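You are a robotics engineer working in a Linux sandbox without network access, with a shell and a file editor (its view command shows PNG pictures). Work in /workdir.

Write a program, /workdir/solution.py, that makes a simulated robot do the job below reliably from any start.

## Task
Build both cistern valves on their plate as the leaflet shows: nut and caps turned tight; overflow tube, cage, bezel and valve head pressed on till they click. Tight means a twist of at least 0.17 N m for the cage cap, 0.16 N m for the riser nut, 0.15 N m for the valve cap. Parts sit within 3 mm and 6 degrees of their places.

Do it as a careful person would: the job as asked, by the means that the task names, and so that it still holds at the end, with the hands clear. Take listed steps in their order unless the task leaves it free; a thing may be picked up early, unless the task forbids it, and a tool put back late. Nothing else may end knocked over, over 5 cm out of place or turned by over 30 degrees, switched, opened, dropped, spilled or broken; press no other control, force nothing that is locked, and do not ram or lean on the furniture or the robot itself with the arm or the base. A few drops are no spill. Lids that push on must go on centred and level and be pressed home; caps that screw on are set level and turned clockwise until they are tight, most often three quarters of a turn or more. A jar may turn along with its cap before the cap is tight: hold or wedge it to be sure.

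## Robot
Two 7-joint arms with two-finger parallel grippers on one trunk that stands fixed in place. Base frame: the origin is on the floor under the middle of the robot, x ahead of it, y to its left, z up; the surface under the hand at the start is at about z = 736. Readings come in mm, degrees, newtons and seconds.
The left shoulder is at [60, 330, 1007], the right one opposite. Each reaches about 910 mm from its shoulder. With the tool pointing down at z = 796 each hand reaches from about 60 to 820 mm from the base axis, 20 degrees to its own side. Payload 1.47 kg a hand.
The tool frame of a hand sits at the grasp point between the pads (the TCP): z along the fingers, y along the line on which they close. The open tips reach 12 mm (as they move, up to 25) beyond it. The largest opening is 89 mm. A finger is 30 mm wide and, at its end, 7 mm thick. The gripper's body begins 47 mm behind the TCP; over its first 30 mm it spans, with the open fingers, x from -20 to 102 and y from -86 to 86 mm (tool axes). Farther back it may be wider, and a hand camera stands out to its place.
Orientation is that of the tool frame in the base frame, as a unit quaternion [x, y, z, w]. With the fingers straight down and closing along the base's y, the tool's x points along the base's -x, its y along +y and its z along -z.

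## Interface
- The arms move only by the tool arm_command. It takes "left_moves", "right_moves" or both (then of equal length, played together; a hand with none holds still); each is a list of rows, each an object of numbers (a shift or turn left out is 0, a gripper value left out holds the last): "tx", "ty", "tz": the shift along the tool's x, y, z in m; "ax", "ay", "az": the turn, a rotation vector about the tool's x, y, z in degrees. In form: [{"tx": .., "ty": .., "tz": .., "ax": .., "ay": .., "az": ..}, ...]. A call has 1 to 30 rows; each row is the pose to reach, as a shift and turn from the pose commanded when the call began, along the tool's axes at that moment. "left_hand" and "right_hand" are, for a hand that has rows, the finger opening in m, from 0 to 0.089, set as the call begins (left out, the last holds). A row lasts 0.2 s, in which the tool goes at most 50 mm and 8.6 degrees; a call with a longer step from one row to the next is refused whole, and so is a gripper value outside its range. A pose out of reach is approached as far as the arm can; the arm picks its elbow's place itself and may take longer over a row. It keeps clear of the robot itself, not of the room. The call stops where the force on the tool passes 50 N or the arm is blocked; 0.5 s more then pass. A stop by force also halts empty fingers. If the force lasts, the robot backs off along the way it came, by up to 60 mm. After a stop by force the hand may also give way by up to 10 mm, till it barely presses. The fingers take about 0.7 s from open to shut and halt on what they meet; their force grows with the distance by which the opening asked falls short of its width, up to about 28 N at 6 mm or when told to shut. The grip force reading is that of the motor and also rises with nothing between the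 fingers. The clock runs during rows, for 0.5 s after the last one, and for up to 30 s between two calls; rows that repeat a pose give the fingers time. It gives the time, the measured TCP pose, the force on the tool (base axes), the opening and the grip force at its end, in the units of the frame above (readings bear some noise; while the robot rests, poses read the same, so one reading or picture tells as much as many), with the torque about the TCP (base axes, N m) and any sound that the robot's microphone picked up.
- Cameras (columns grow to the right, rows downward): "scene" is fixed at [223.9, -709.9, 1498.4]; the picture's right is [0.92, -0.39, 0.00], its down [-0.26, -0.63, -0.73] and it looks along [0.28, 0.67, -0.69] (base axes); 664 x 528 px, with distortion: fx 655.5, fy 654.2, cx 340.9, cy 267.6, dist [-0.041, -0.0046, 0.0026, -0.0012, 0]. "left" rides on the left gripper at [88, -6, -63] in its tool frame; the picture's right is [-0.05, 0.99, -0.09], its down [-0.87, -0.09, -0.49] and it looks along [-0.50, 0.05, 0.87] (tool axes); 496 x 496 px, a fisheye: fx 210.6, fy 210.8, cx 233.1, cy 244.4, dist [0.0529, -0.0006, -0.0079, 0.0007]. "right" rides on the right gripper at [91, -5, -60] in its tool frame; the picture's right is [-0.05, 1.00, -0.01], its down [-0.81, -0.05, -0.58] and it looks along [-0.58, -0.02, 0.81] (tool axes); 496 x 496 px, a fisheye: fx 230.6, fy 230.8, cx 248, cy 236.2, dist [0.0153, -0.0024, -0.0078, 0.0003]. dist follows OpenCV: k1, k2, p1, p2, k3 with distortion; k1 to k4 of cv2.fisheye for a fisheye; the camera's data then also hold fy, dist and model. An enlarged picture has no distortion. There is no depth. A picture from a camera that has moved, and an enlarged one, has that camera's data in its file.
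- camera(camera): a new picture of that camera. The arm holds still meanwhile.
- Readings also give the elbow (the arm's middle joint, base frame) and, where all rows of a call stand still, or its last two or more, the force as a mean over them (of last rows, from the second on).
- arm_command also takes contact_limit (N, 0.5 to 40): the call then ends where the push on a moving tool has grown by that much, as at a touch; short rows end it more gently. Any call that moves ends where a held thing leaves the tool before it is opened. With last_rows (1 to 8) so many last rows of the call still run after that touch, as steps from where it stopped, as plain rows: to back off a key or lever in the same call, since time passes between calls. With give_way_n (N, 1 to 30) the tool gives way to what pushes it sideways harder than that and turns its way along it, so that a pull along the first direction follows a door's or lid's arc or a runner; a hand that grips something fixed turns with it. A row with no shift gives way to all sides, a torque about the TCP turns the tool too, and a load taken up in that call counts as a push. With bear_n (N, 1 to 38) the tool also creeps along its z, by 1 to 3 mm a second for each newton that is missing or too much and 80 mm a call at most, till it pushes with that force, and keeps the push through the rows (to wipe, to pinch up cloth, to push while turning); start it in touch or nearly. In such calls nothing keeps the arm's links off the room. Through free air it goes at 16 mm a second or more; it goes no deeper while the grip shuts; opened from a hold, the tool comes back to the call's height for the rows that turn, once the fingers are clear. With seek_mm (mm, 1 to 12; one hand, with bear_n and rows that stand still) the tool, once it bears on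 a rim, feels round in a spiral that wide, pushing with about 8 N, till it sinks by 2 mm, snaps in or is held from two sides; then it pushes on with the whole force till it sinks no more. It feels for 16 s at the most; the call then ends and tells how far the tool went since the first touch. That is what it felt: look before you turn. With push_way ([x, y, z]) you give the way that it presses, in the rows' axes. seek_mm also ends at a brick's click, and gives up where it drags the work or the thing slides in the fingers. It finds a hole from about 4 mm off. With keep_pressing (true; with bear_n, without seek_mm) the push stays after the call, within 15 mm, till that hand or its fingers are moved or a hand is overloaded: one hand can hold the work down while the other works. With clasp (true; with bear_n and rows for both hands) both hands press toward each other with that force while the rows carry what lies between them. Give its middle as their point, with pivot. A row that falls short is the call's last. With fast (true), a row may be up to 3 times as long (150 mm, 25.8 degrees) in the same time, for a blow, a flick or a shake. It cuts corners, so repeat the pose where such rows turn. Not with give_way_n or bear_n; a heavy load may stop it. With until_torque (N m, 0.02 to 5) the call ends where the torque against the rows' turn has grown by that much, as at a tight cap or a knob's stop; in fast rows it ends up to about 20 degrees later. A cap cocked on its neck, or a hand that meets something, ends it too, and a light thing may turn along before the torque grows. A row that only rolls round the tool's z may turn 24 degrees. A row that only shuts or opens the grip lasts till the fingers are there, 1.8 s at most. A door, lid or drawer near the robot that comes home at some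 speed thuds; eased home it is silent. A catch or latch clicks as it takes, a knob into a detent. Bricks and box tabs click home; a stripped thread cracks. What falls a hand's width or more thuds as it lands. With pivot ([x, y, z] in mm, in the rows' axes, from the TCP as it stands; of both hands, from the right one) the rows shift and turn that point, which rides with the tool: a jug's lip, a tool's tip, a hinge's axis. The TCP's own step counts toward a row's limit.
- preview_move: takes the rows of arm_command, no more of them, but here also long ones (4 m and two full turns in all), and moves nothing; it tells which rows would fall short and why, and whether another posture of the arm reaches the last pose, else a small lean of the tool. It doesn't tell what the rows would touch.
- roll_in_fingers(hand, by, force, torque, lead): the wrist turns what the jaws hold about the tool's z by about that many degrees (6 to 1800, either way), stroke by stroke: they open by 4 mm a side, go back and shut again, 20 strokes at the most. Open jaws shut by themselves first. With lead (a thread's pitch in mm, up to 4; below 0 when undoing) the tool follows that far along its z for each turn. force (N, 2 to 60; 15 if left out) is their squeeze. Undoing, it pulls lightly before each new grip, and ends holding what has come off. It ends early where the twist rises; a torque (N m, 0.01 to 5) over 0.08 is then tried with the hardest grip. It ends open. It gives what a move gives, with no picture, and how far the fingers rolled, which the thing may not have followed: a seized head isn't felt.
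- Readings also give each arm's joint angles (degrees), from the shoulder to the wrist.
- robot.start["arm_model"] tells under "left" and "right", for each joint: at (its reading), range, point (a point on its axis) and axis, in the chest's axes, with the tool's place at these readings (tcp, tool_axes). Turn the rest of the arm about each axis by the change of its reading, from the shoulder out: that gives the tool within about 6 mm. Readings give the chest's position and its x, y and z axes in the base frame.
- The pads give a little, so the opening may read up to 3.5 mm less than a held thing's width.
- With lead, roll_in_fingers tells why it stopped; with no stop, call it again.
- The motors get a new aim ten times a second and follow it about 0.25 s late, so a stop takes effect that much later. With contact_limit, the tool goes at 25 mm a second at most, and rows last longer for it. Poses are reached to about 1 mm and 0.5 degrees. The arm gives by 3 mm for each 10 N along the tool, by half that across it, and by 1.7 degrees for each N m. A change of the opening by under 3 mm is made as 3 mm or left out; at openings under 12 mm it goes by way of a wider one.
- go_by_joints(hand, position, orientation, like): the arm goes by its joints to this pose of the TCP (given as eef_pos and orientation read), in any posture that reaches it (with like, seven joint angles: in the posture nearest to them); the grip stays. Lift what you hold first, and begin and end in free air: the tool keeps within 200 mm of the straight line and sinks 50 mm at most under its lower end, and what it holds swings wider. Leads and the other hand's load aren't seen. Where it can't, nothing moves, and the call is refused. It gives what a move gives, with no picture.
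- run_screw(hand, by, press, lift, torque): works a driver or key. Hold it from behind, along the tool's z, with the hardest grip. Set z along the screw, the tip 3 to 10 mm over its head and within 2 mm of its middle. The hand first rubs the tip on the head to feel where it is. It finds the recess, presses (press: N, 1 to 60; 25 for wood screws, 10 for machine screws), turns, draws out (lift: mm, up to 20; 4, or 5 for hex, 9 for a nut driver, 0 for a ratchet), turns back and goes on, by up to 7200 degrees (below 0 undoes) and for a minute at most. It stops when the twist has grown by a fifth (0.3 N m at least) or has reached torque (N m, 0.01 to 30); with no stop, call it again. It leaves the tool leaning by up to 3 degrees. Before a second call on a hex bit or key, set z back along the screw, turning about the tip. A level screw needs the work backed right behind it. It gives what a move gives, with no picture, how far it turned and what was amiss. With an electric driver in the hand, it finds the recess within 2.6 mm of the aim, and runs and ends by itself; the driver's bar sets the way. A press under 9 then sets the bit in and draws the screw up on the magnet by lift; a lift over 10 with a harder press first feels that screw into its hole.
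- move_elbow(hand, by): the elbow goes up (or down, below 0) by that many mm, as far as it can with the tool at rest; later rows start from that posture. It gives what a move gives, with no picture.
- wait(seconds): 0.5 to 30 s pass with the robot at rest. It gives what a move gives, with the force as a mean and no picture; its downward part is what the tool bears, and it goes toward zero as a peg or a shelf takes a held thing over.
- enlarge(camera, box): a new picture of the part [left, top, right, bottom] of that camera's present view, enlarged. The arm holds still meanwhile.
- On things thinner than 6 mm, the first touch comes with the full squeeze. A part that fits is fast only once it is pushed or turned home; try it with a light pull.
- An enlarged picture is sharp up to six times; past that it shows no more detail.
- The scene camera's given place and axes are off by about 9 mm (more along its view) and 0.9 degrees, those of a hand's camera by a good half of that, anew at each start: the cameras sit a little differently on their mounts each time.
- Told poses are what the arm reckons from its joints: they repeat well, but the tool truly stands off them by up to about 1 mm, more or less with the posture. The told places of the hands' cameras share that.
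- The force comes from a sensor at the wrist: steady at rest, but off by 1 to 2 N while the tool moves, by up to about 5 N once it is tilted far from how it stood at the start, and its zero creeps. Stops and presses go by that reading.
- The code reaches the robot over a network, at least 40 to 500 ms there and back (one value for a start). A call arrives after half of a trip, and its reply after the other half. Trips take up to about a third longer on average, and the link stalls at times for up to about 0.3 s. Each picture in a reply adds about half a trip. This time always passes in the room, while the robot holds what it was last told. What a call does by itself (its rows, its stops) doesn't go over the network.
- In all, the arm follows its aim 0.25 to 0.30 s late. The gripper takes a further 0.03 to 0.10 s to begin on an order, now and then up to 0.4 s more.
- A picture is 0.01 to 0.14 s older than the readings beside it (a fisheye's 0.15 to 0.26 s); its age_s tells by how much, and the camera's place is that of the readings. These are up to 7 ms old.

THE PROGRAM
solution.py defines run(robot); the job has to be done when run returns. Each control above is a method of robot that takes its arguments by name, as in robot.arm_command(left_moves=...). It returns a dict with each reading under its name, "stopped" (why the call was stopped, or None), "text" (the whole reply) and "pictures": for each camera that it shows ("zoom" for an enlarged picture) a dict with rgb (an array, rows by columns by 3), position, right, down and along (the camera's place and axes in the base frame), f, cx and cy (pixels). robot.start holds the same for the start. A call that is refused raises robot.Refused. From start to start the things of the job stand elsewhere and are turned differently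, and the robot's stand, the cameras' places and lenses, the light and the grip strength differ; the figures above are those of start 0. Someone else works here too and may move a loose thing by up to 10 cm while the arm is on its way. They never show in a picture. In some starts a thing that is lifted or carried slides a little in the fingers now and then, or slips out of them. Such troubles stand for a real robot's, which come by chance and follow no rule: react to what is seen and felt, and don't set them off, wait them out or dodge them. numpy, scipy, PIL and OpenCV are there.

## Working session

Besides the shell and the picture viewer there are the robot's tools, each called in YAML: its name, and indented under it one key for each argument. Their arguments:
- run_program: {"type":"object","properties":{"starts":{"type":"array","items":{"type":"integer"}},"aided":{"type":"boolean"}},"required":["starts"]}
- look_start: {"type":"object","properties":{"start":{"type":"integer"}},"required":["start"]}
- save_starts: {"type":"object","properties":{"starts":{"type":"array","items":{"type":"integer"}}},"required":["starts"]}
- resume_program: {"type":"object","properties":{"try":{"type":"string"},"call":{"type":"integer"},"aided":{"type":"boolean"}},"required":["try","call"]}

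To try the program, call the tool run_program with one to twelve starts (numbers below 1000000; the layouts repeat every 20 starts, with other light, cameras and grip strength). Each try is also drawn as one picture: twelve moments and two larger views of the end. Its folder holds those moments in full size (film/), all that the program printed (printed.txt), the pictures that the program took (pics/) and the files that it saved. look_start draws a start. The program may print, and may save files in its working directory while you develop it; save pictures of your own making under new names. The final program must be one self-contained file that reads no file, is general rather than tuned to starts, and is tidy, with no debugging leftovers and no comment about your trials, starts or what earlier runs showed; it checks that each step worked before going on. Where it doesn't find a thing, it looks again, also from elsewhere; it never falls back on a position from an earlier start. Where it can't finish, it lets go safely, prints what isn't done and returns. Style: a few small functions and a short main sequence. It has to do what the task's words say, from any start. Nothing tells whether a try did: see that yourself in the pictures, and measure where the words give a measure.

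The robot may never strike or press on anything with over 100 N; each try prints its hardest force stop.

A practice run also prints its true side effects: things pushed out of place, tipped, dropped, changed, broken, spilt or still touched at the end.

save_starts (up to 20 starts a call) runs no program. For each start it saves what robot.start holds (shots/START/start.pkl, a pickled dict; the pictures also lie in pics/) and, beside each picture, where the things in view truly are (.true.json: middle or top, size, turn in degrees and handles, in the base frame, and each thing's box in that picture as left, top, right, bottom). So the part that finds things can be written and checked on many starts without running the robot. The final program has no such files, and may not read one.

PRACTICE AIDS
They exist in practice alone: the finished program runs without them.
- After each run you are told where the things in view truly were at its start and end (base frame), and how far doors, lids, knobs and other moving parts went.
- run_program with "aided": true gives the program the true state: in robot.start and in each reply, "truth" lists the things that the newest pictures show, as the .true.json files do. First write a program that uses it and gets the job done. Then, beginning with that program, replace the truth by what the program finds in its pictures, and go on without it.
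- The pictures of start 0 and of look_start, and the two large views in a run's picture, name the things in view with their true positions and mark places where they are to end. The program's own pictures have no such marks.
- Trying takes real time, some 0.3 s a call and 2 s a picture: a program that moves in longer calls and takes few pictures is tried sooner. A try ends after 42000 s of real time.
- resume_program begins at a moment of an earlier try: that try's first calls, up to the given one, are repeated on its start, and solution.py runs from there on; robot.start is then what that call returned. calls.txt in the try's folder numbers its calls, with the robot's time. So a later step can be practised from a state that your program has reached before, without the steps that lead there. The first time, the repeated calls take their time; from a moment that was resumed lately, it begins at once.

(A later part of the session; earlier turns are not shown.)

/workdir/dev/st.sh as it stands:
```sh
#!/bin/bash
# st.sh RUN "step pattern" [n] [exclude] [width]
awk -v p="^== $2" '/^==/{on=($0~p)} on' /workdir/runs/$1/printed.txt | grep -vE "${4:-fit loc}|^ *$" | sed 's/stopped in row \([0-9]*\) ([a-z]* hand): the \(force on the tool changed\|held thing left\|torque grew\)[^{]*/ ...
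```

```bash
cd /workdir && cat build.sh && dev/st.sh 080_start70 "valve cage" 60 | cut -c1-260 | head -120
```

```text
#!/bin/bash
# build.sh [dev main file]
cd /workdir; cat src/[0-9]_*.py > solution.py
if [ -n "$1" ]; then cat dev/hooks.py "$@" >> solution.py; fi
python -c "import runpy; runpy.run_path('/workdir/solution.py')" && wc -l solution.py
== valve cage at call 1026 1511s
 grip left [721.81 212.21 780.31] [-5.26 -8.14 52.92] w 49.0 22
 measure valve cage left 0.63 col 0.5 [1.83 1.48 -0.02]
 #1038 1542s arm_ l {'left_hand': 0.0} 1 [723.3 211.5 774.1] F [-0.7 0.0 0.4] M [0.04 -0.16 -0.01] w 48.0 27.7 
 close valve cage 49.0 -1.0
 LOAD valve cage left 0.42 [0.1 -0.15 0.07]
 held [-76.47 0.12 -7.53] [55.41 -0.05] [([0.2 -0.5 6.8] 102)]
 spot [404.32 118.85 780.32] [1.9 9.17 -83.81]
 #1045 1562s arm_ l {'contact_limit': 3} 19 [403.8 118.3 774.3] F [-1.0 0.4 0.4] M [-0.05 -0.15 -0.02] w 48.0 28.0 row14 force on the tool changed 
 grip right [397.15 109.56 776.36] [42.35 -21.31 10.09] w 49.0 22
 #1056 untwist right [50.5 -4.8 0.9 98.2 0.1 86.7 0.0] None
 measure valve cage right 0.55 col 0.2 [0.25 -0.53 0.45]
 #1062 1604s arm_ r {'right_hand': 0.0} 1 [397.7 108.9 770.1] F [0.4 1.3 -0.3] M [-0.04 -0.07 -0.02] w 48.8 27.5 
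 close valve cage 49.0 -0.2
 LOAD valve cage right 0.49 [0.02 0.16 0.25]
 held [65.55 0.01 58.3] [-47.1 0.] [([0.3 -0.0 6.5] 102)]
 spot [374.1 110.79 827.31] [16.86 52.66 -72.28]
 #1065 ['right: row 9 (row 9: joint 1 at its end (1 is at the shoulder); short by 3.0 mm and 7.0 degrees)'] [175.3 -77.5 -86.3 93.9 110.7 -60.0 -123.2]
 #1066 ['right: row 1 (row 1: joint 1 at its end (1 is at the shoulder); short by 32.0 mm and 5.0 degrees)'] [175.6 -76.6 -86.1 93.7 110.9 -61.2 -122.9]
At the valve cage: the right arm did not get into free air.
 LOAD valve cage right 0.49 [-0.36 -0.25 -0.14]
 held [65.24 -0.22 58.53] [-46.85 -0.3] [([-0.4 0.6 6.4] 70)]
 spot [412.05 151.66 827.26] [54.74 3.61 -139.69]
 #1069 ['right: row 10 (row 10: joint 1 at its end (1 is at the shoulder); short by 4.0 mm and 2.0 degrees)'] [175.7 -57.5 -85.9 90.6 125.4 -63.7 -70.7]
At the valve cage: the right arm did not get into free air.
 LOAD valve cage right 0.47 [0.2 -0.16 -0.2]
 held [65.11 0.06 58.65] [-46.75 -0.3] [([-0.1 0.4 7.2] 48)]
 spot [373.79 111. 827.25] [14.19 52.82 -69.24]
 #1071 ['right: row 2 (row 2: joint 1 at its end (1 is at the shoulder); short by 2.0 mm and 6.0 degrees)'] [175.6 -57.6 -85.9 90.5 125.4 -63.8 -70.8]
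 #1072 ['right: row 1 (row 1: joint 1 at its end (1 is at the shoulder); short by 12.0 mm and 6.0 degrees)'] [175.1 -56.4 -86.7 90.7 127.1 -62.7 -72.3]
At the valve cage: the right arm did not get into free air.
 LOAD valve cage right 0.48 [-0.24 -0.02 -0.02]
 held [65.1 -0.14 58.78] [-46.67 -0.23] [([-1.0 0.3 6.7] 48)]
 spot [373.67 110.99 827.35] [13.81 52.77 -68.96]
 #1074 ['right: row 2 (row 2: joint 1 at its end (1 is at the shoulder); short by 2.0 mm and 6.0 degrees)'] [175.0 -56.5 -86.5 90.6 127.0 -62.8 -72.4]
 #1075 ['right: row 1 (row 1: joint 1 at its end (1 is at the shoulder); short by 12.0 mm and 6.0 degrees)'] [175.1 -56.3 -86.4 90.5 127.0 -63.3 -72.8]
At the valve cage: the right arm did not get into free air.
 LOAD valve cage right 0.47 [0.16 0.08 -0.14]
 held [65.2 0.06 58.82] [-46.65 -0.28] [([-0.3 -0.0 6.7] 48)]
 spot [373.66 111.22 827.46] [13.34 52.86 -68.42]
 #1077 ['right: row 2 (row 2: joint 1 at its end (1 is at the shoulder); short by 2.0 mm and 6.0 degrees)'] [175.1 -56.4 -86.3 90.3 127.0 -63.5 -73.0]
 #1078 ['right: row 1 (row 1: joint 1 at its end (1 is at the shoulder); short by 12.0 mm and 6.0 degrees)'] [175.0 -56.7 -86.0 90.0 127.1 -64.0 -73.9]
At the valve cage: the right arm did not get into free air.
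 LOAD valve cage right 0.46 [0.19 -0.03 -0.25]
 held [65.21 0.34 58.95] [-46.67 -0.29] [([0.1 0.8 6.3] 48)]
 spot [373.89 111.57 827.54] [12.66 53.05 -67.66]
 #1080 ['right: row 2 (row 2: joint 1 at its end (1 is at the shoulder); short by 3.0 mm and 6.0 degrees)'] [175.3 -56.9 -86.0 89.5 127.1 -64.2 -74.1]
 #1081 ['right: row 1 (row 1: joint 1 at its end (1 is at the shoulder); short by 12.0 mm and 6.0 degrees)'] [175.2 -55.7 -86.8 89.4 128.4 -64.0 -75.3]
At the valve cage: the right arm did not get into free air.
 LOAD valve cage right 0.45 [-0.34 -0.07 0.47]
 held [65.07 -0.17 58.71] [-46.88 -0.19] [([-0.2 1.0 6.3] 49)]
 spot [326.6 66.93 827.21] [-7. 54.46 -48.56]
 #1083 ['right: row 2 (row 2: joint 1 at its end (1 is at the shoulder); short by 5.0 mm and 6.0 degrees)'] [175.2 -55.8 -86.7 89.1 128.4 -64.2 -75.5]
 #1084 ['right: row 1 (row 1: joint 1 at its end (1 is at the shoulder); short by 12.0 mm and 6.0 degrees)'] [175.4 -55.7 -86.4 88.8 128.3 -64.9 -76.2]
At the valve cage: the right arm did not get into free air.
Traceback (most recent call last):
 File "solution.py" line 1773 in run
 install(arms,bench,step)
 ~~~~~~~^^^^^^^^^^^^^^^^^
 File "solution.py" line 1654 in install
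```

```bash
cd /workdir && cat src/3_arm.py
```

```text
# ---------------------------------------------------------------- the arms

OPEN = 88.0
PALM = -46.0  # along the tool, from the TCP


def fingertip(width):
    """How far the tips reach beyond the TCP at this opening."""
    return np.sqrt(55 ** 2 - (width / 2 - 9) ** 2) - 30


@dataclass(frozen=True)
class Hand:
    """The gripper at a pose and an opening, as a set of boxes."""
    at: np.ndarray
    axes: np.ndarray
    width: float

    @property
    def boxes(self):
        half, tip = self.width / 2, fingertip(self.width)
        finger = np.array([[(-15, half, tip - 8), (15, half + 7, tip)],
                           [(-16, half, tip - 42), (16, half + 13, tip - 8)],
                           [(-18, half, -80), (18, 53 + 0.76 * half, tip - 42)]])
        rest = [[(-20, -50, -80), (29, 50, PALM)], [(-55, -45, -135), (75, 45, -80)],
                [(70, -32, -105), (116, 24, -56)], [(-55, -55, -300), (55, 55, -135)]]
        return np.vstack([finger, np.sort(finger * [1, -1, 1], 1), rest])

    @property
    def lowest(self):
        return self.at[2] + (self.boxes * self.axes[2]).min(1).sum(1).min()

    @property
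    def skin(self):
        points = [grid(*np.linspace(low, high, 8).T) for low, high in self.boxes]
        return self.at + np.vstack(points) @ self.axes.T

    def moved(self, shift, rotation=np.eye(3)):
        return Hand(rotation @ self.at + shift, rotation @ self.axes, self.width)

    def back(self, way):
        return self.moved(-way * self.axes[:, 2])

    def opened(self, by):
        return replace(self, width=min(OPEN, self.width + by))

    def gap(self, points, limit=40):
        """The least distance to the points; below zero if one is inside."""
        local = (points - self.at) @ self.axes
        local = local[(abs(local - [30, 0, -137]) < np.array([86, 87, 163]) + limit).all(1), None]
        low, high = self.boxes.transpose(1, 0, 2)
        out = np.maximum(low - local, local - high)
        return (norm(np.maximum(out, 0)) + np.minimum(out.max(2), 0)).min(initial=limit)

    def hides(self, points, eye):
        start, way = (eye - self.at) @ self.axes, (points - eye) @ self.axes + 1e-9
        cuts = (self.boxes[:6] + [[-1], [1]] - start) / way[:, None, None]
        return (np.maximum(cuts.min(2).max(2), 0) < np.minimum(cuts.max(2).min(2), 1)).any(1)


def pointing_down(angle, lean=0):
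    """Tool axes with the camera toward the angle and the fingers leaning toward the camera's side."""
    return frame(-UP, heading(angle)) @ turn([0, lean, 0])


class Arm:
    """One arm with its camera, and what it holds."""

    def __init__(self, robot, name):
        self.robot, self.name, self.side = robot, name, 1 if name == "left" else -1
        self.shoulder = np.array([60, 330 * self.side, robot.start["chest position"][2]])
        self.held = None  # a Body, in the tool's frame
        self.clicks = 0  # how many it has heard, less the pops of parts that came loose
        self.datum = np.zeros(3)  # added to its readings, so that both arms agree on where things are
        self.read(robot.start)
        self.aim = self.hand  # the commanded pose, which the measured one wavers around
        self.lens = robot.start["pictures"][name]
        self.eye = (self.lens["position"] - self.hand.at) @ self.hand.axes
        self.sight = self.hand.axes.T @ camera_axes(self.lens)
        self.mount = np.zeros(6)  # how the camera truly sits: shift and turn in its own axes
        self.white = np.zeros(2)  # the tint that it gives the plate

    def read(self, reply):
        self.reply = reply
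        self.hand = Hand(self.datum + reply[self.name + "_eef_pos"],
                         Rotation.from_quat(reply[self.name + "_orientation"]).as_matrix(),
                         reply[self.name + "_grip_width"])
        self.force, self.moment = np.array(reply[self.name + "_force"]), np.array(reply[self.name + "_moment"])
        heard = str(reply.get("heard"))
        self.clicks += ("snap" in heard or "click" in heard) - ("pop" in heard)
        return reply

    def rezero(self, shift):
        self.datum = self.datum + shift
        self.aim, self.hand = self.aim.moved(shift), self.hand.moved(shift)

    def holds(self, body):
        self.held = body.moved(-self.hand.at @ self.hand.axes, self.hand.axes.T)

    @property
    def load(self):
        return self.held and self.held.moved(self.hand.at, self.hand.axes)

    @property
    def shut(self):
        return self.hand.width < 5

    @property
    def gripping(self):
        return not self.shut and self.reply[self.name + "_grip_force"] > 3

    @property
    def fell_short(self):
        return "out of reach" in self.reply["text"]

    def wrist(self, hand):
        """The way from the shoulder to the wrist, which sits beside the tool's axis."""
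        way = hand.back(247).at - self.shoulder
        return way - 76 * frame(hand.axes[:, 2], way)[:, 0]

    def slack(self, hand):
        """How much farther the wrist could be from the shoulder."""
        return 645 - norm(self.wrist(hand))

    def leeway(self, hand):
        """How much nearer the wrist could come to the trunk or to the other arm's shoulder."""
        wrist = hand.back(247).at[:2]
        return min(norm(wrist) - 240, norm(wrist - self.shoulder[:2] * [1, -1]) - 360, norm(wrist - self.shoulder[:2]) - 170)

    def within_reach(self, hand):
        for _ in range(4):
            hand = hand.moved(unit((hand.at - self.shoulder) * FLAT) * min(0, self.slack(hand)))
            hand = hand.moved(heading(180) * min(0, self.leeway(hand) + 10))
        return hand

    def gap(self, hand, points):
        """The least distance of the hand and the bulky wrist from the points."""
        return min(hand.gap(points), norm(points - self.shoulder - self.wrist(hand)).min(initial=200) - 100)

    def bend(self, hand):
        """The angle between the forearm and the tool, with the elbow up."""
        wrist = self.wrist(hand)
        drop = np.degrees(np.arccos(min(1, (norm(wrist) ** 2 + 351 ** 2 - 298 ** 2) / (702 * norm(wrist))))) + 13
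        return norm(swing(turn(drop * unit(np.cross(UP, wrist))) @ unit(wrist), hand.axes[:, 2]))

    def attitude(self, hand):
        """The tool's lean from straight down (x, y) and its roll against the way from the shoulder."""
        lean = swing(-UP, hand.axes[:, 2])
        roll = bearing(turn(-lean) @ hand.axes[:, 0]) - bearing(hand.at - self.shoulder)
        middle = 25 * self.side * np.sign(self.reply[self.name + "_joint angles"][6])
        return lean + UP * (middle + wrap(roll - middle))

    def between(self, start, end, shares):
        """Poses on the straight way between two, rolling the way that the wrist can."""
        a, b = [self.attitude(hand) + UP * bearing(hand.at - self.shoulder) for hand in (start, end)]
        return [Hand(start.at + s * (end.at - start.at), turn((a + s * (b - a)) * FLAT)
                     @ pointing_down(a[2] + s * (b[2] - a[2])), end.width) for s in shares]

    def steps(self, start, end, shift, angle=8):
        """Poses on the straight way between two, at most so far apart."""
        tenths = self.between(start, end, np.linspace(0, 1, 11))
        turning = 10 * max(norm(turn_vector(a.axes.T @ b.axes)) for a, b in zip(tenths, tenths[1:]))
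        count = int(max(norm(end.at - start.at) / shift, turning / angle)) + 1
        return self.between(start, end, np.arange(1, count + 1) / count)

    def path(self, *hands):
        """The rows' poses from here through the given ones."""
        poses = [self.aim]
        for start, end in zip((self.aim, *hands), hands):
            for pose in self.steps(start, end, 45, 7.5):
                poses += self.steps(poses[-1], self.within_reach(pose), 49)
        return poses[1:]

    def rows(self, poses):
        at, axes = self.aim.at, self.aim.axes
        steps = [np.r_[(pose.at - at) @ axes / 1000, turn_vector(axes.T @ pose.axes)].tolist() for pose in poses]
        return {self.name + "_moves": [dict(zip(("tx", "ty", "tz", "ax", "ay", "az"), step)) for step in steps]}

    def follow(self, poses, width=None, **options):
        """Runs through the poses; tells whether something stopped the arm."""
        if width is not None:
            options[self.name + "_hand"] = float(np.clip(width, 0, OPEN)) / 1000
        while poses:
            opening = self.hand.width
            stopped = self.read(self.robot.arm_command(**self.rows(poses[:22]), **options))["stopped"]
            self.aim = self.hand if stopped or self.fell_short else poses[:22][-1]
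            if not stopped:
                poses = self.path(*poses[22:]) if self.fell_short else poses[22:]
            elif "left the tool" in stopped and self.hand.width > opening - 3:  # a light hold also sets this off
                poses = self.path(*poses[int(stopped.split()[3]) - 1:])
            else:
                return True
        return False

    def go(self, *hands, width=None):
        poses = self.path(*hands)
        stopped = self.follow(poses + 2 * poses[-1:], width)
        miss = norm(self.hand.at - poses[-1].at)
        self.aim = self.between(self.aim, self.hand, [0.3 if miss < 2 else 1])[0]
        if stopped or miss > 8:
            raise Trouble(f"the {self.name} arm did not get where it should")

    def untwist(self, height):
        """If the joints have wound up toward their ends, unwinds them at that height, near the shoulder."""
        joints = np.array(self.reply[self.name + "_joint angles"])
        if (abs(joints[[0, 2, 4]]) > (155 if self.held else [115, 115, 140])).any() or joints[5] < 0:
            way, back = bearing(self.hand.at - self.shoulder), self.aim
            hand = Hand((self.shoulder + 450 * heading(way)) * FLAT + height * UP, pointing_down(way), back.width)
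            self.aim = self.hand
            if self.follow(self.path(hand)) or self.hand.at[2] < height - 80:
                raise Trouble(f"the {self.name} arm did not get into free air")
            with suppress(self.robot.Refused):
                self.read(self.robot.go_by_joints(hand=self.name, position=(hand.at - self.datum).tolist(),
                                                  orientation=Rotation.from_matrix(hand.axes).as_quat().tolist(),
                                                  like=[-self.side * way, 10, 0, 100, 0, 70, 0]))
            self.aim = self.hand
            self.go(back.moved((height - back.at[2]) / 2 * UP), back)

    def feel(self, goal, force, step):
        """Goes slowly to the goal; tells whether it touched something on the way."""
        return self.follow(self.steps(self.aim, goal, step), contact_limit=force)

    def touch(self, hand, reach):
        """Feels for the table where the camera saw it; gives how far off it is, and corrects the camera's place."""
        if self.feel(hand.moved((reach + 3) * UP), 4, 5) or not self.feel(hand.moved(-reach * UP), 3, 1.5):
            raise Trouble(f"the {self.name} hand did not feel the table")
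        self.press(2, hand.at[2] - reach)
        rise = (self.hand.at - hand.at) * UP
        self.mount[:3] += rise @ hand.axes @ self.sight
        return rise

    def grip(self, width):
        self.follow([self.aim], width)

    def centre_on(self, point):
        """Gets the point midway between the open fingers."""
        for _ in range(5):
            across = self.hand.axes[:, 1]
            off = (point - self.hand.at) @ across
            if abs(off) > 0.35:
                self.follow([self.aim.moved(off * across)])

    def take_hold(self, centre, width):
        """Shuts the fingers on a fixed thing in stages, so as not to knock it; gives its centre as they feel it."""
        self.centre_on(centre)
        for opening in (width + 2, width - 1, 0):
            self.grip(opening)
        if abs(self.hand.width - width) > 4:
            raise Trouble("the fingers missed what they should hold")
        across = self.hand.axes[:, 1]
        return centre + across * ((self.hand.at - centre) @ across)

    @property
    def strain(self):
        """The force on the hand, with its tipping torque counted as a side force on top of a valve."""
        return self.force + np.cross(self.moment, UP) / 0.15

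    def wrench(self, centre):
        """The strain, and the twist about the vertical through the centre."""
        return np.r_[self.strain, (self.moment + np.cross(self.hand.at - centre, self.force) / 1000)[2]]

    def press(self, force, floor=0):
        """Pushes straight down until it takes that force, clicks or the TCP is at the floor; then eases off.

        The arm bends outward under the push, which each step makes up for.
        """
        start, rest, clicks = self.aim, self.strain, self.clicks
        outward, lag = unit((start.at - self.shoulder) * FLAT), -1
        for _ in range(40):
            push = self.strain - rest
            if self.clicks > clicks or push[2] > force or self.hand.at[2] < floor + 0.5:
                break
            clicks, last_lag, lag = self.clicks, lag, self.hand.at[2] - self.aim.at[2]
            sideways = (0.15 * push + 0.012 * push[2] * (start.at - self.hand.at)) * FLAT - 0.4 * (lag - last_lag) * outward
            self.follow([self.aim.moved(sideways - min(2, self.hand.at[2] - floor) * UP)])
        self.follow(self.steps(self.aim, replace(start, at=self.hand.at), 3))

    def seek(self):
        """Taps round the spot where the load has caught, until it sinks."""
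        start = self.aim
        ways = [heading(bearing(start.axes[:, 0]) + angle) for angle in (0, 180, 60, 240, 120, 300)]
        for shift in [np.zeros(3)] + [reach * way for reach in (1.5, 3) for way in ways]:
            if shift.any():
                self.follow([self.aim.moved(2.5 * UP)])
                self.feel(start.moved(shift + 2.5 * UP), 3, 1)
                self.feel(self.hand.moved(-5.5 * UP), 2, 1)
            self.press(6, start.at[2] - 3)
            if self.hand.at[2] < start.at[2] - 2:
                return True
        self.follow([self.aim.moved(2.5 * UP)])
        self.feel(start.moved(2.5 * UP), 3, 1)
        return False

    def enlarge(self, way, spread):
        """A picture in that direction from the camera, reaching so many degrees to each side."""
        way, lens = way @ self.hand.axes @ self.sight, self.lens
        angle = np.arctan2(norm(way[:2]), way[2])
        pixel = unit(way[:2]) * lens["f"] * angle * (1 + lens["dist"][0] * angle ** 2) + [lens["cx"], lens["cy"]]
        half = lens["f"] * np.radians(spread)
        box = np.clip(np.r_[pixel - half, pixel + half], [0, 0, 20, 20], [476, 476, 496, 496])
        picture = self.robot.enlarge(camera=self.name, box=box.astype(int).tolist())["pictures"]["zoom"]
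        axes = camera_axes(picture)
        return View(cv2.GaussianBlur(picture["rgb"].astype("f"), (0, 0), 0.8),
                    self.datum + picture["position"] + axes @ self.mount[:3], axes @ turn(self.mount[3:]),
                    picture["f"], np.array([picture["cx"], picture["cy"]]) - 0.5,
                    [self.hand, self.load] if self.held else [self.hand], self.white)

    def look(self, body, margin=10):
        """An enlarged picture of the place where the body should be."""
        camera = self.hand.at + self.hand.axes @ self.eye
        rays = unit(body.skin - camera)
        way = unit(rays.min(0) + rays.max(0))
        return self.enlarge(way, np.degrees(np.arccos((rays @ way).min()) + margin / norm(body.middle - camera)))

    def overview(self, level):
        """A wide picture of the table under the camera."""
        ways = [turn([side, 0, 0]) @ turn([0, -ahead, 0]) @ -UP for side in (-29, 0, 29) for ahead in (-6, 25)]
        return mosaic([self.enlarge(way, 17.5) for way in ways], level)


def camera_axes(picture):
    return np.array([picture["right"], picture["down"], picture["along"]]).T
```

```bash
cd /workdir && sed -n 1063,1070p runs/080_start70/calls.txt | cut -c1-300; cat src/5_work.py
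```

```text
1063 1605.9 s arm_command
1064 1606.1 s enlarge
1065 1610.5 s arm_command
1066 1611.5 s arm_command
1067 1611.7 s enlarge
1068 1617.6 s arm_command
1069 1620.4 s arm_command
1070 1620.7 s enlarge


# ---------------------------------------------------------------- getting about

LOOKOUTS = [(420, 140), (680, 140), (680, 440), (400, 440)]


def clear_heights(arm, bench, hands):
    """How high each pose has to be for the hand and its load to clear everything, also what is moved meanwhile."""
    points = bench.obstacles()
    tree, loose = cKDTree(points), [(body.middle, body.skin[:, 2].max()) for body in bench.loose.values()]
    for hand in hands:
        floor = max([bench.level + 15] + [top for middle, top in loose if norm((middle - hand.at) * FLAT) < 230])
        while True:
            load = arm.held.moved(hand.at, hand.axes).skin if arm.held else hand.at[None]
            if min(hand.lowest - floor, load[:, 2].min() - floor, arm.gap(hand, points), tree.query(load)[0].min() - 16) > 14:
                break
            hand = hand.moved(6 * UP)
        yield hand.at[2]


def travel(arm, bench, goal, stay_high=False):
    """Goes up, across and down to the goal; a part is carried slowly, and no higher than it has to be."""
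    way = max(norm((goal.at - arm.hand.at) * FLAT), 3 * norm(arm.attitude(goal) - arm.attitude(arm.hand)))
    hands = arm.between(arm.hand, goal, np.linspace(0, 1, int(way / 20) + 2))
    hands[1:-1] = [hand.moved((min(arm.hand.at[2], goal.at[2]) - hand.at[2]) * UP) for hand in hands[1:-1]]
    heights, order = np.array(list(clear_heights(arm, bench, hands))), np.arange(len(hands))
    heights = (heights - 25 * bool(arm.held) * np.maximum(abs(order - order[:, None]) - 1, 0)).max(1)
    hands = [hand.moved((height - hand.at[2]) * UP) for hand, height in zip(hands, heights)]
    if arm.follow(arm.path(*hands) if arm.held else arm.path(hands[0], hands[-1]), None if arm.held else goal.width):
        raise Trouble(f"the {arm.name} arm was stopped on its way")
    arm.untwist(bench.level + 380)
    arm.go(hands[-1] if stay_high else goal)


def make_way(arms, worker, bench):
    """Takes every arm but the working one out to its side."""
    for arm in arms:
        rest = Hand(np.array([420, 550 * arm.side, bench.level + 260]), pointing_down(30 * arm.side), OPEN)
        if arm is not worker and norm(arm.hand.at - rest.at) > 20:
            travel(arm, bench, rest)


def overview(arm, bench, x, y):
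    axes = pointing_down(0, 22)
    travel(arm, bench, Hand(np.array([x, y, bench.level + 430]) - axes @ arm.eye, axes, OPEN))
    return arm.overview(bench.level)


# ---------------------------------------------------------------- getting ready

def find_seat(arm, bench):
    """The flush valve's seat, roughly."""
    for x, y in LOOKOUTS:
        view = overview(arm, bench, x, y * arm.side)
        places = grid(np.arange(-100, 301, 100) + x, np.arange(-250, 251, 100) + y * arm.side, [bench.level + PLATE_HEIGHT])
        score, seat = max((search(Body("seat", place, UP, scale), [view], around(50, 0, 2))
                           for place in places for scale in (0.96, 1.02, 1.08)), key=first)
        if score > 0.52:
            return seat
    raise Trouble("the plate was not found")


def calibrate(arm, bench, outlet):
    """Views the seat's dark outlet from several poses, to learn how the camera sits and the kit's size."""
    arm.mount[:] = 0
    rows, sides = [], []
    roll = -1 if arm.attitude(arm.hand)[2] < 0 else 1
    for angle, *offset in ((80, 0, 0, 380), (80, 90, 60, 230), (80, -20, -70, 230), (0, 40, 0, 230),
                           (-80, -20, 70, 230), (-80, 90, -60, 230), (-80, 120, 0, 380)):
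        axes = pointing_down(bearing(outlet.foot - arm.shoulder) + roll * angle)
        arm.go(Hand(outlet.foot + axes @ (np.array(offset) * [1, 1, -1] - arm.eye), axes, OPEN))
        view = arm.look(outlet, 25)
        ray = frame(outlet.foot - view.eye, view.axes[:, 0])
        seen = search(outlet, [view], around(20, 0, 1.5))[1]
        match, seen = fit(search(seen, [view], around(3, 11) * [1, 1, 5] @ ray.T)[1], [view], (20, 20, 20))
        if match > 0.74:
            way, weigh = seen.foot - view.eye, (ray * [1, 1, 0.3]).T
            rows.append(weigh @ np.c_[view.axes, np.radians(np.cross(view.axes.T, way)).T, way, -np.eye(3, 2)])
            sides.append(weigh @ (outlet.foot - seen.foot))
    if len(rows) < 5:
        raise Trouble(f"the {arm.name} camera does not show the seat clearly")
    found = np.linalg.lstsq(np.vstack(rows), np.concatenate(sides), rcond=None)[0]
    print('  resid',abs(np.vstack(rows)@found-np.concatenate(sides)).max())
    arm.mount[:] = found[:6]
    return replace(outlet, foot=outlet.foot + np.r_[found[7:], 0], scale=outlet.scale * (1 + found[6]))


def find_inlet(arm, outlet):
    guess = Body("inlet", outlet.foot + 124.6 * outlet.scale * heading(-90), UP, outlet.scale)
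    view = arm.look(guess, 70)
    match, inlet = fit(search(guess, [view], around(70, 0, 2))[1], [view], (3, 3, 0))
    if match < 0.3:
        raise Trouble("the inlet was not found")
    arm.white = view.tint(np.linspace(inlet.foot, outlet.foot, 30)[10:16])
    return inlet


def feel_table(arm, bench):
    """Touches the table at a free spot, to tie the arm's heights to those that its camera sees."""
    room = cKDTree(bench.obstacles()[:, :2]).query(bench.spots[:, :2])[0]
    spot = bench.spots[np.argmax(np.minimum(room, 75) - 0.1 * norm(bench.spots[:, :2] - [480, 300 * arm.side]))]
    hand = Hand(spot + fingertip(0) * UP, pointing_down(bearing(spot - arm.shoulder)), 0)
    travel(arm, bench, hand.moved(70 * UP))
    arm.rezero(-arm.touch(hand, 26))


def get_ready(arms, bench):
    """Finds the plate, calibrates both cameras on it and looks the whole table over."""
    make_way(arms, arms[0], bench)
    outlet = replace(find_seat(arms[0], bench), name="outlet")
    views = []
    for arm in arms:
        make_way(arms, arm, bench)
        seen = calibrate(arm, bench, outlet)
        outlet = replace(outlet, scale=(outlet.scale + seen.scale) / 2) if views else seen
        arm.rezero(outlet.foot - seen.foot)
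        bench.fitted = {"outlet": outlet, "seat": replace(outlet, name="seat"), "inlet": find_inlet(arm, outlet)}
        bench.level, bench.scale = outlet.foot[2] - PLATE_HEIGHT * outlet.scale, outlet.scale
        views += [overview(arm, bench, x, y * arm.side) for x, y in LOOKOUTS]
    bench.take_stock(views, [step.name for step in LEAFLET])
    for arm in arms:
        make_way(arms, arm, bench)
        feel_table(arm, bench)


def look_for(arms, bench, name, near):
    """Looks the table over for a part that isn't where it was, beginning near its last place."""
    if not bench.loose.pop(name, None):
        bench.fallen.add(name)
    places = [(arm, x, y * arm.side) for arm in arms for x, y in LOOKOUTS]
    views = []
    for arm, x, y in sorted(places, key=lambda place: norm(near[:2] - place[1:] - [60, 0])):
        make_way(arms, arm, bench)
        views.append(overview(arm, bench, x, y))
        if len(views) % 2 == 0:
            bench.take_stock(views, [name], 0.33 if len(views) < len(places) else 0.12)
        if name in bench.loose:
            return
    raise Trouble(f"the {name} is nowhere to be seen")
```

```bash
cd /workdir && cat src/6_hands.py
```

```text
# ---------------------------------------------------------------- choosing poses

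def effort(arm, hand, points):
    """How awkward a pose is, for the arm's limits and for nearby things; infinite if it won't do."""
    slack, roll = min(arm.slack(hand), arm.slack(hand.moved(40 * UP)), arm.leeway(hand)), arm.attitude(hand)[2]
    if slack < 2 or abs(roll) > 145 or arm.bend(hand) < 20:
        return np.inf
    gap = min(arm.gap(hand, points), hand.back(25).gap(points))
    return 120 / gap + 40 / slack + (roll / 90) ** 2 if gap > 0.5 else np.inf


def nearest(arms, body):
    return min(arms, key=lambda arm: norm(arm.shoulder - body.foot))


def easiest(arm, hands, points, across=np.zeros(3)):
    """The least awkward of the poses, if it can be with the fingers closing across the given line."""
    cost, hand = min(((effort(arm, hand, points) + 8 * abs(hand.axes[:, 1] @ across), hand) for hand in hands), key=first)
    if cost == np.inf:
        raise Trouble(f"no room for the {arm.name} hand")
    return hand


def carried(hand, body, goal, angle=0):
    """Where the hand is once the body in it is at the goal, turned by the angle about the vertical."""
    rotation = turn(angle * UP) @ turn(swing(body.axis, goal.axis))
    return hand.moved(goal.middle - rotation @ body.middle, rotation)


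def best_carry(arm, hand, body, goal, points):
    """The least awkward way to have the body at the goal: (effort, hand)."""
    hands = [carried(hand, body, goal, angle) for angle in range(0, 360, 15)]
    return min(((effort(arm, hand.opened(10), points), hand) for hand in hands), key=first)


def grip_on(body, depth, angle, lean=0, shift=(0, 0, 0)):
    """The hand with its fingers on the body and their tips that far from its top or upper end, then shifted."""
    end = body.reversed if body.axis[2] < -0.9 else body
    axes = frame(end.axis, UP + [0.01, 0, 0]) @ pointing_down(angle, lean)
    tips = end.top - depth * end.axis + axes @ shift
    heights = np.arange(0, body.shape.height, 0.4)
    x, _, z = ((body.foot + np.outer(heights * body.scale, body.axis) - tips) @ axes).T
    between = heights[(abs(x) < 15) & (z < 0)]
    width = 2 * body.scale * body.shape.radius_between(*between[[0, -1]]) if len(between) > 5 else 0
    return Hand(tips, axes, width).back(fingertip(width))


def grips(body, hold):
    """Ways to take a part: (cost, the fingers' lean against its axis, the hand with its fingers on it)."""
    if body.upright:
        depth, shifts, leans = hold * body.scale, ((0, 0), (7, 0), (-7, 0)), (0, 10, 20, 30, 38, -15, -25)
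    elif body.standing:
        depth, shifts, leans = body.height - 2, ((0, 0), (6, 0), (12, 0), (-13, 2)), (-37, 30, 45, 53, 59)
    else:
        depth, shifts = min(body.height / 2, 35), ((0, 10), (0, 0), (-4, 0), (4, 0))
        leans = (-45, -37, -30, -55, -75, -90, -105, -120, 60, 75, 90, 105, 120, 135)
    for angle, lean, (side, bite) in itertools.product(range(0, 360, 10), leans, shifts):
        hand = grip_on(body, depth, angle, lean, (side, 0, bite))
        bite -= max(0, body.lowest + 2.3 - hand.lowest) / max(0.5, -hand.axes[2, 2])
        if hand.axes[2, 2] < -0.5 and bite > (3 - depth if body.standing else -4):
            yield 2 * abs(side) - bite, lean, grip_on(body, depth, angle, lean, (side, 0, bite))


def next_rest(hand, body):
    """How a part held like this is best left at the origin: upright or about to fall so, else on its side."""
    across, upright = unit(hand.axes[:, 1] * FLAT), Body(body.name, np.zeros(3), UP, body.scale)
    tilted = (upright.spun(way * tilt * across).lowered_to(0) for tilt in (0, 15, 30, 45, 60, 70) for way in (1, -1))
    for goal in itertools.chain(itertools.takewhile(lambda goal: goal.rights_itself, tilted),
                                lying(body.name, body.scale, bearing(across) + np.array([90, -90]))):
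        pose = carried(hand, body, goal)
        drop, lean = (20, 74) if body.name in RUBBER else (1 if goal.rights_itself else 8, 61)
        if pose.lowest > -drop and norm(swing(-UP, pose.axes[:, 2])) < lean and goal.axis @ body.axis > -0.9:
            return goal
    return body.moved(-body.middle).lowered_to(0)


def choose_grip(arms, bench, step):
    """The arm, its hand's pose and how much wider to open it, to get the part home with the fewest changes of grip."""
    body, home = bench.loose[step.name], bench.home(step)
    points = bench.obstacles(step.name)
    points = points[norm(points - body.middle) < 350]
    over = Hand(home.foot + (entry(bench, home) + body.height) * UP, pointing_down(0), 0)
    options = []
    for cost, lean, hand in grips(body, step.hold):
        cost += 100 * sum(norm(hand.at - other.at) < 50 and np.vdot(hand.axes, other.axes) > 2.7 for other in bench.failed)
        if not body.upright:
            cost += 10 * hand.axes[2, 2] + 30 * abs(hand.axes[2, 1]) + 70 * norm(next_rest(hand, body).axis - UP)
        rooms = [(room, extra) for room, extra in ((22, 0), (14, 2), (7, 12)) if hand.width and
                 (body.upright or all(hand.opened(room).back(way).gap(body.skin) > 2 for way in range(0, 60, 10)))]
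        for arm, (room, extra) in itertools.product(arms, rooms):
            if body.upright and (lean or arm.slack(over) < 12):
                extra += 80 + abs(lean)
            options.append((cost + extra + effort(arm, hand.opened(room), points), arm, hand, room))
    cost, *choice = min(options, key=first, default=[np.inf])
    if cost == np.inf:
        raise Trouble(f"no way to take the {step.name}")
    return choice


def entry(bench, home):
    """How far above its home a part is clear of everything on its valve."""
    return max(other.top[2] for other in bench.stack(home)) - home.foot[2]


# ---------------------------------------------------------------- handling

def two_views(arm, bench, body, hover):
    """Pictures of a body from the hover pose, where the arm then is, and from straight above it."""
    travel(arm, bench, hover.moved((body.middle - hover.at - hover.axes @ arm.eye) * FLAT), stay_high=True)
    above = arm.look(body)
    travel(arm, bench, hover)
    return [arm.look(body), above]


def measure(arm, bench, body, hover):
    """Where exactly a loose part is, and after a fall which way round."""
    views, shifts = two_views(arm, bench, body, hover), around(9, 0 if body.standing else 6)
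    poses = slopes(body) + slopes(body.reversed) * (body.name in bench.fallen and not (body.upright and body.shape.symmetric))
    match, seen = max((locate(pose, views, shifts, (2, 2, 2), leeway(body)[1]) for pose in poses),
                      key=lambda found: found[0] + 0.06 * found[1].upright)
    print('  measure',body.name,arm.name,'%.2f col %.1f'%(match,views[0].off_colour(seen)),(seen.foot-body.foot)@frame(UP,views[0].axes[:,0]))
    if match < 0.35 or views[0].off_colour(seen) > 5 or fit(seen, views[:1], (0, 0, 0))[0] < 0.25:
        bench.misses.append(body)
        raise Trouble(f"the {body.name} is not where it was")
    return seen


def close_on(arm, body, width):
    """Shuts the fingers on a part; on rubber only so far that it keeps its shape."""
    soft, (least, most) = body.name in RUBBER, RUBBER.get(body.name, (-2.5, 4) if body.upright else (-8, 8))
    for slack in np.arange(10 if soft else 1) / 20:
        arm.grip(soft * (width - (least + most) / 2 - 0.3))
        print('  close',body.name,'%.1f %.1f'%(width,arm.hand.width-width))
        if least - slack < width - arm.hand.width < most + slack:
            break
        arm.grip(max(width, arm.hand.width) + 4)
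    else:
        raise Trouble(f"the fingers missed the {body.name}")
    arm.holds(body)
    flat = max(0, 1 - (arm.hand.width + 0.7) / width) * soft
    arm.held = replace(arm.held, foot=arm.held.foot * [1, 0, 1], axis=unit(arm.held.axis * [1, 0, 1]), squash=(0, flat, 0))


def pick(arm, bench, body, hand, room):
    """Takes a loose part, unless it turns out to lie the other way round or slides; tells whether it did."""
    away = 25 + (body.skin[:, 2].max() - hand.lowest if body.standing else 35)
    bench.loose[body.name] = seen = measure(arm, bench, body, hand.opened(room).back(away))
    if seen.axis @ body.axis < 0.9:
        return False
    hand = carried(hand, body, seen)
    low = replace(hand, width=2 * body.radius).opened(room)
    low = low.moved((seen.foot[2] - low.lowest) * UP)
    if body.upright and body.top[2] < bench.level + 50 and low.gap(bench.obstacles(body.name)) > 3:
        arm.go(hand.back(away), width=low.width)
        rise = arm.touch(low, 6)
        seen = seen.moved(rise)
        print('  TOUCH',body.name,arm.name,'%.2f'%rise[2],'table %.2f'%(seen.foot[2]-bench.level))
        arm.go(hand.moved(rise))
    else:
        arm.go(hand.back(away - 15))
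        arm.centre_on(seen.middle)
        if arm.feel(arm.aim.back(15 - away), 4, 3) and norm(arm.hand.at - hand.at) > 8:
            arm.go(hand.back(away))
            raise Trouble(f"something is in the way to the {body.name}")
    arm.centre_on(seen.middle)
    close_on(arm, seen, hand.width)
    del bench.loose[body.name]
    return lift(arm, bench)


def lift(arm, bench):
    """Lifts the gripped part; tells whether it is held well, and else puts it back."""
    hand, body = arm.hand, arm.load
    arm.go(arm.aim.moved(30 * UP))
    in_place = sees_load(arm)
    if not (in_place or arm.gripping):
        raise Trouble(f"the {body.name} did not come along")
    if arm.hand.width < hand.width - 3 or body.upright and not in_place:
        let_down(arm, bench, hand)
    return bool(arm.held)


def sees_load(arm):
    """Measures how the part sits in the fingers; tells whether it is there."""
    view = arm.look(arm.load)
    view.riders = [arm.hand]
    slides = np.outer(np.arange(-35 if arm.gripping else -10, 10, 0.5), UP)
    match, seen = locate(arm.load, [view], slides, (1, 0.7, 0.7), 1)
    print('  LOAD',seen.name,arm.name,'%.2f'%match,(seen.foot-arm.load.foot)@frame(UP,view.axes[:,0]))
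    if match > 0.35:
        arm.holds(seen)
    return match > 0.35 and not arm.shut


def release(arm, rise):
    body, arm.held = replace(arm.load, squash=(0, 0, 0)), None
    arm.grip(arm.hand.width + 9 + np.mean(RUBBER.get(body.name, 0)))
    arm.go(arm.aim.back(rise))
    return body


def choose_spot(arm, bench, helper):
    """The hand's pose that leaves its part on the table where the helper can take it."""
    body, points = arm.load, bench.obstacles()
    tree, rest = cKDTree(points[:, :2]), next_rest(arm.hand, body)
    far = sum(np.maximum(0, abs(norm((bench.spots - a.shoulder) * FLAT) - 520) - 90) for a in (arm, helper))
    room = np.minimum(tree.query(bench.spots[:, :2])[0], 110)
    best = np.inf, None
    for count, spot in enumerate(bench.spots[np.argsort(far - room + 0.05 * norm(bench.spots - body.middle))]):
        near = points[norm(points - spot) < 400]
        for angle in range(0, 360, 20):
            hand = carried(arm.hand, body, rest.moved(spot), angle)
            cost, goal = effort(arm, hand.opened(10), near), arm.held.moved(hand.at, hand.axes)
            if cost < best[0]:
                ways = [(way, 0) for way in range(0, 360, 60)] if rest.rights_itself else [(0, -37)]
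                cost += min(effort(helper, grip_on(goal, goal.height / 3, *way).opened(14), near) for way in ways)
                best = min(best, (cost + 200 / max(0.1, tree.query(goal.skin[:, :2])[0].min() - 8), hand), key=first)
        if best[0] < 8 + count / 2:
            return best[1]
    raise Trouble(f"no room to set the {body.name} down")


def let_down(arm, bench, hand):
    """Feels down to about that pose and leaves the held part on the table."""
    if not arm.feel(hand.moved(10 * UP), 4, 4):
        arm.feel(hand.moved(-8 * UP), 3, 1)
    body = release(arm, 75)
    bench.loose[body.name] = (replace(body, axis=UP) if body.rights_itself else body).lowered_to(bench.level)


def set_down(arm, bench, helper):
    hand = choose_spot(arm, bench, helper)
    hand = hand.moved(max(0, bench.level - hand.lowest) * UP)
    travel(arm, bench, hand.moved(35 * UP))
    let_down(arm, bench, hand)


def fetch(arms, bench, step):
    """Gets the part into the fingers of an arm that can fit it, upright and taken from above."""
    for _ in range(5):
        arm, hand, room = choose_grip(arms, bench, step)
        make_way(arms, arm, bench)
        bench.failed.append(hand)  # until it has gone without trouble
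        taken = pick(arm, bench, bench.loose[step.name], hand, room)
        bench.failed.pop()
        if taken:
            home = bench.home(step)
            if arm.held.axis[2] < -0.99 and approach(arm, bench, home)[0] < np.inf:
                return arm
            set_down(arm, bench, nearest(arms, home))
    raise Trouble(f"the {step.name} could not be brought to its valve")


def approach(arm, bench, home):
    """The hand's pose with the part at home, by a way that the arm can go: (effort, hand)."""
    cost, hand = best_carry(arm, arm.hand, arm.load, home, bench.beside(home))
    return cost if arm.slack(hand.moved((entry(bench, home) + 20) * UP)) > 0 else np.inf, hand
```

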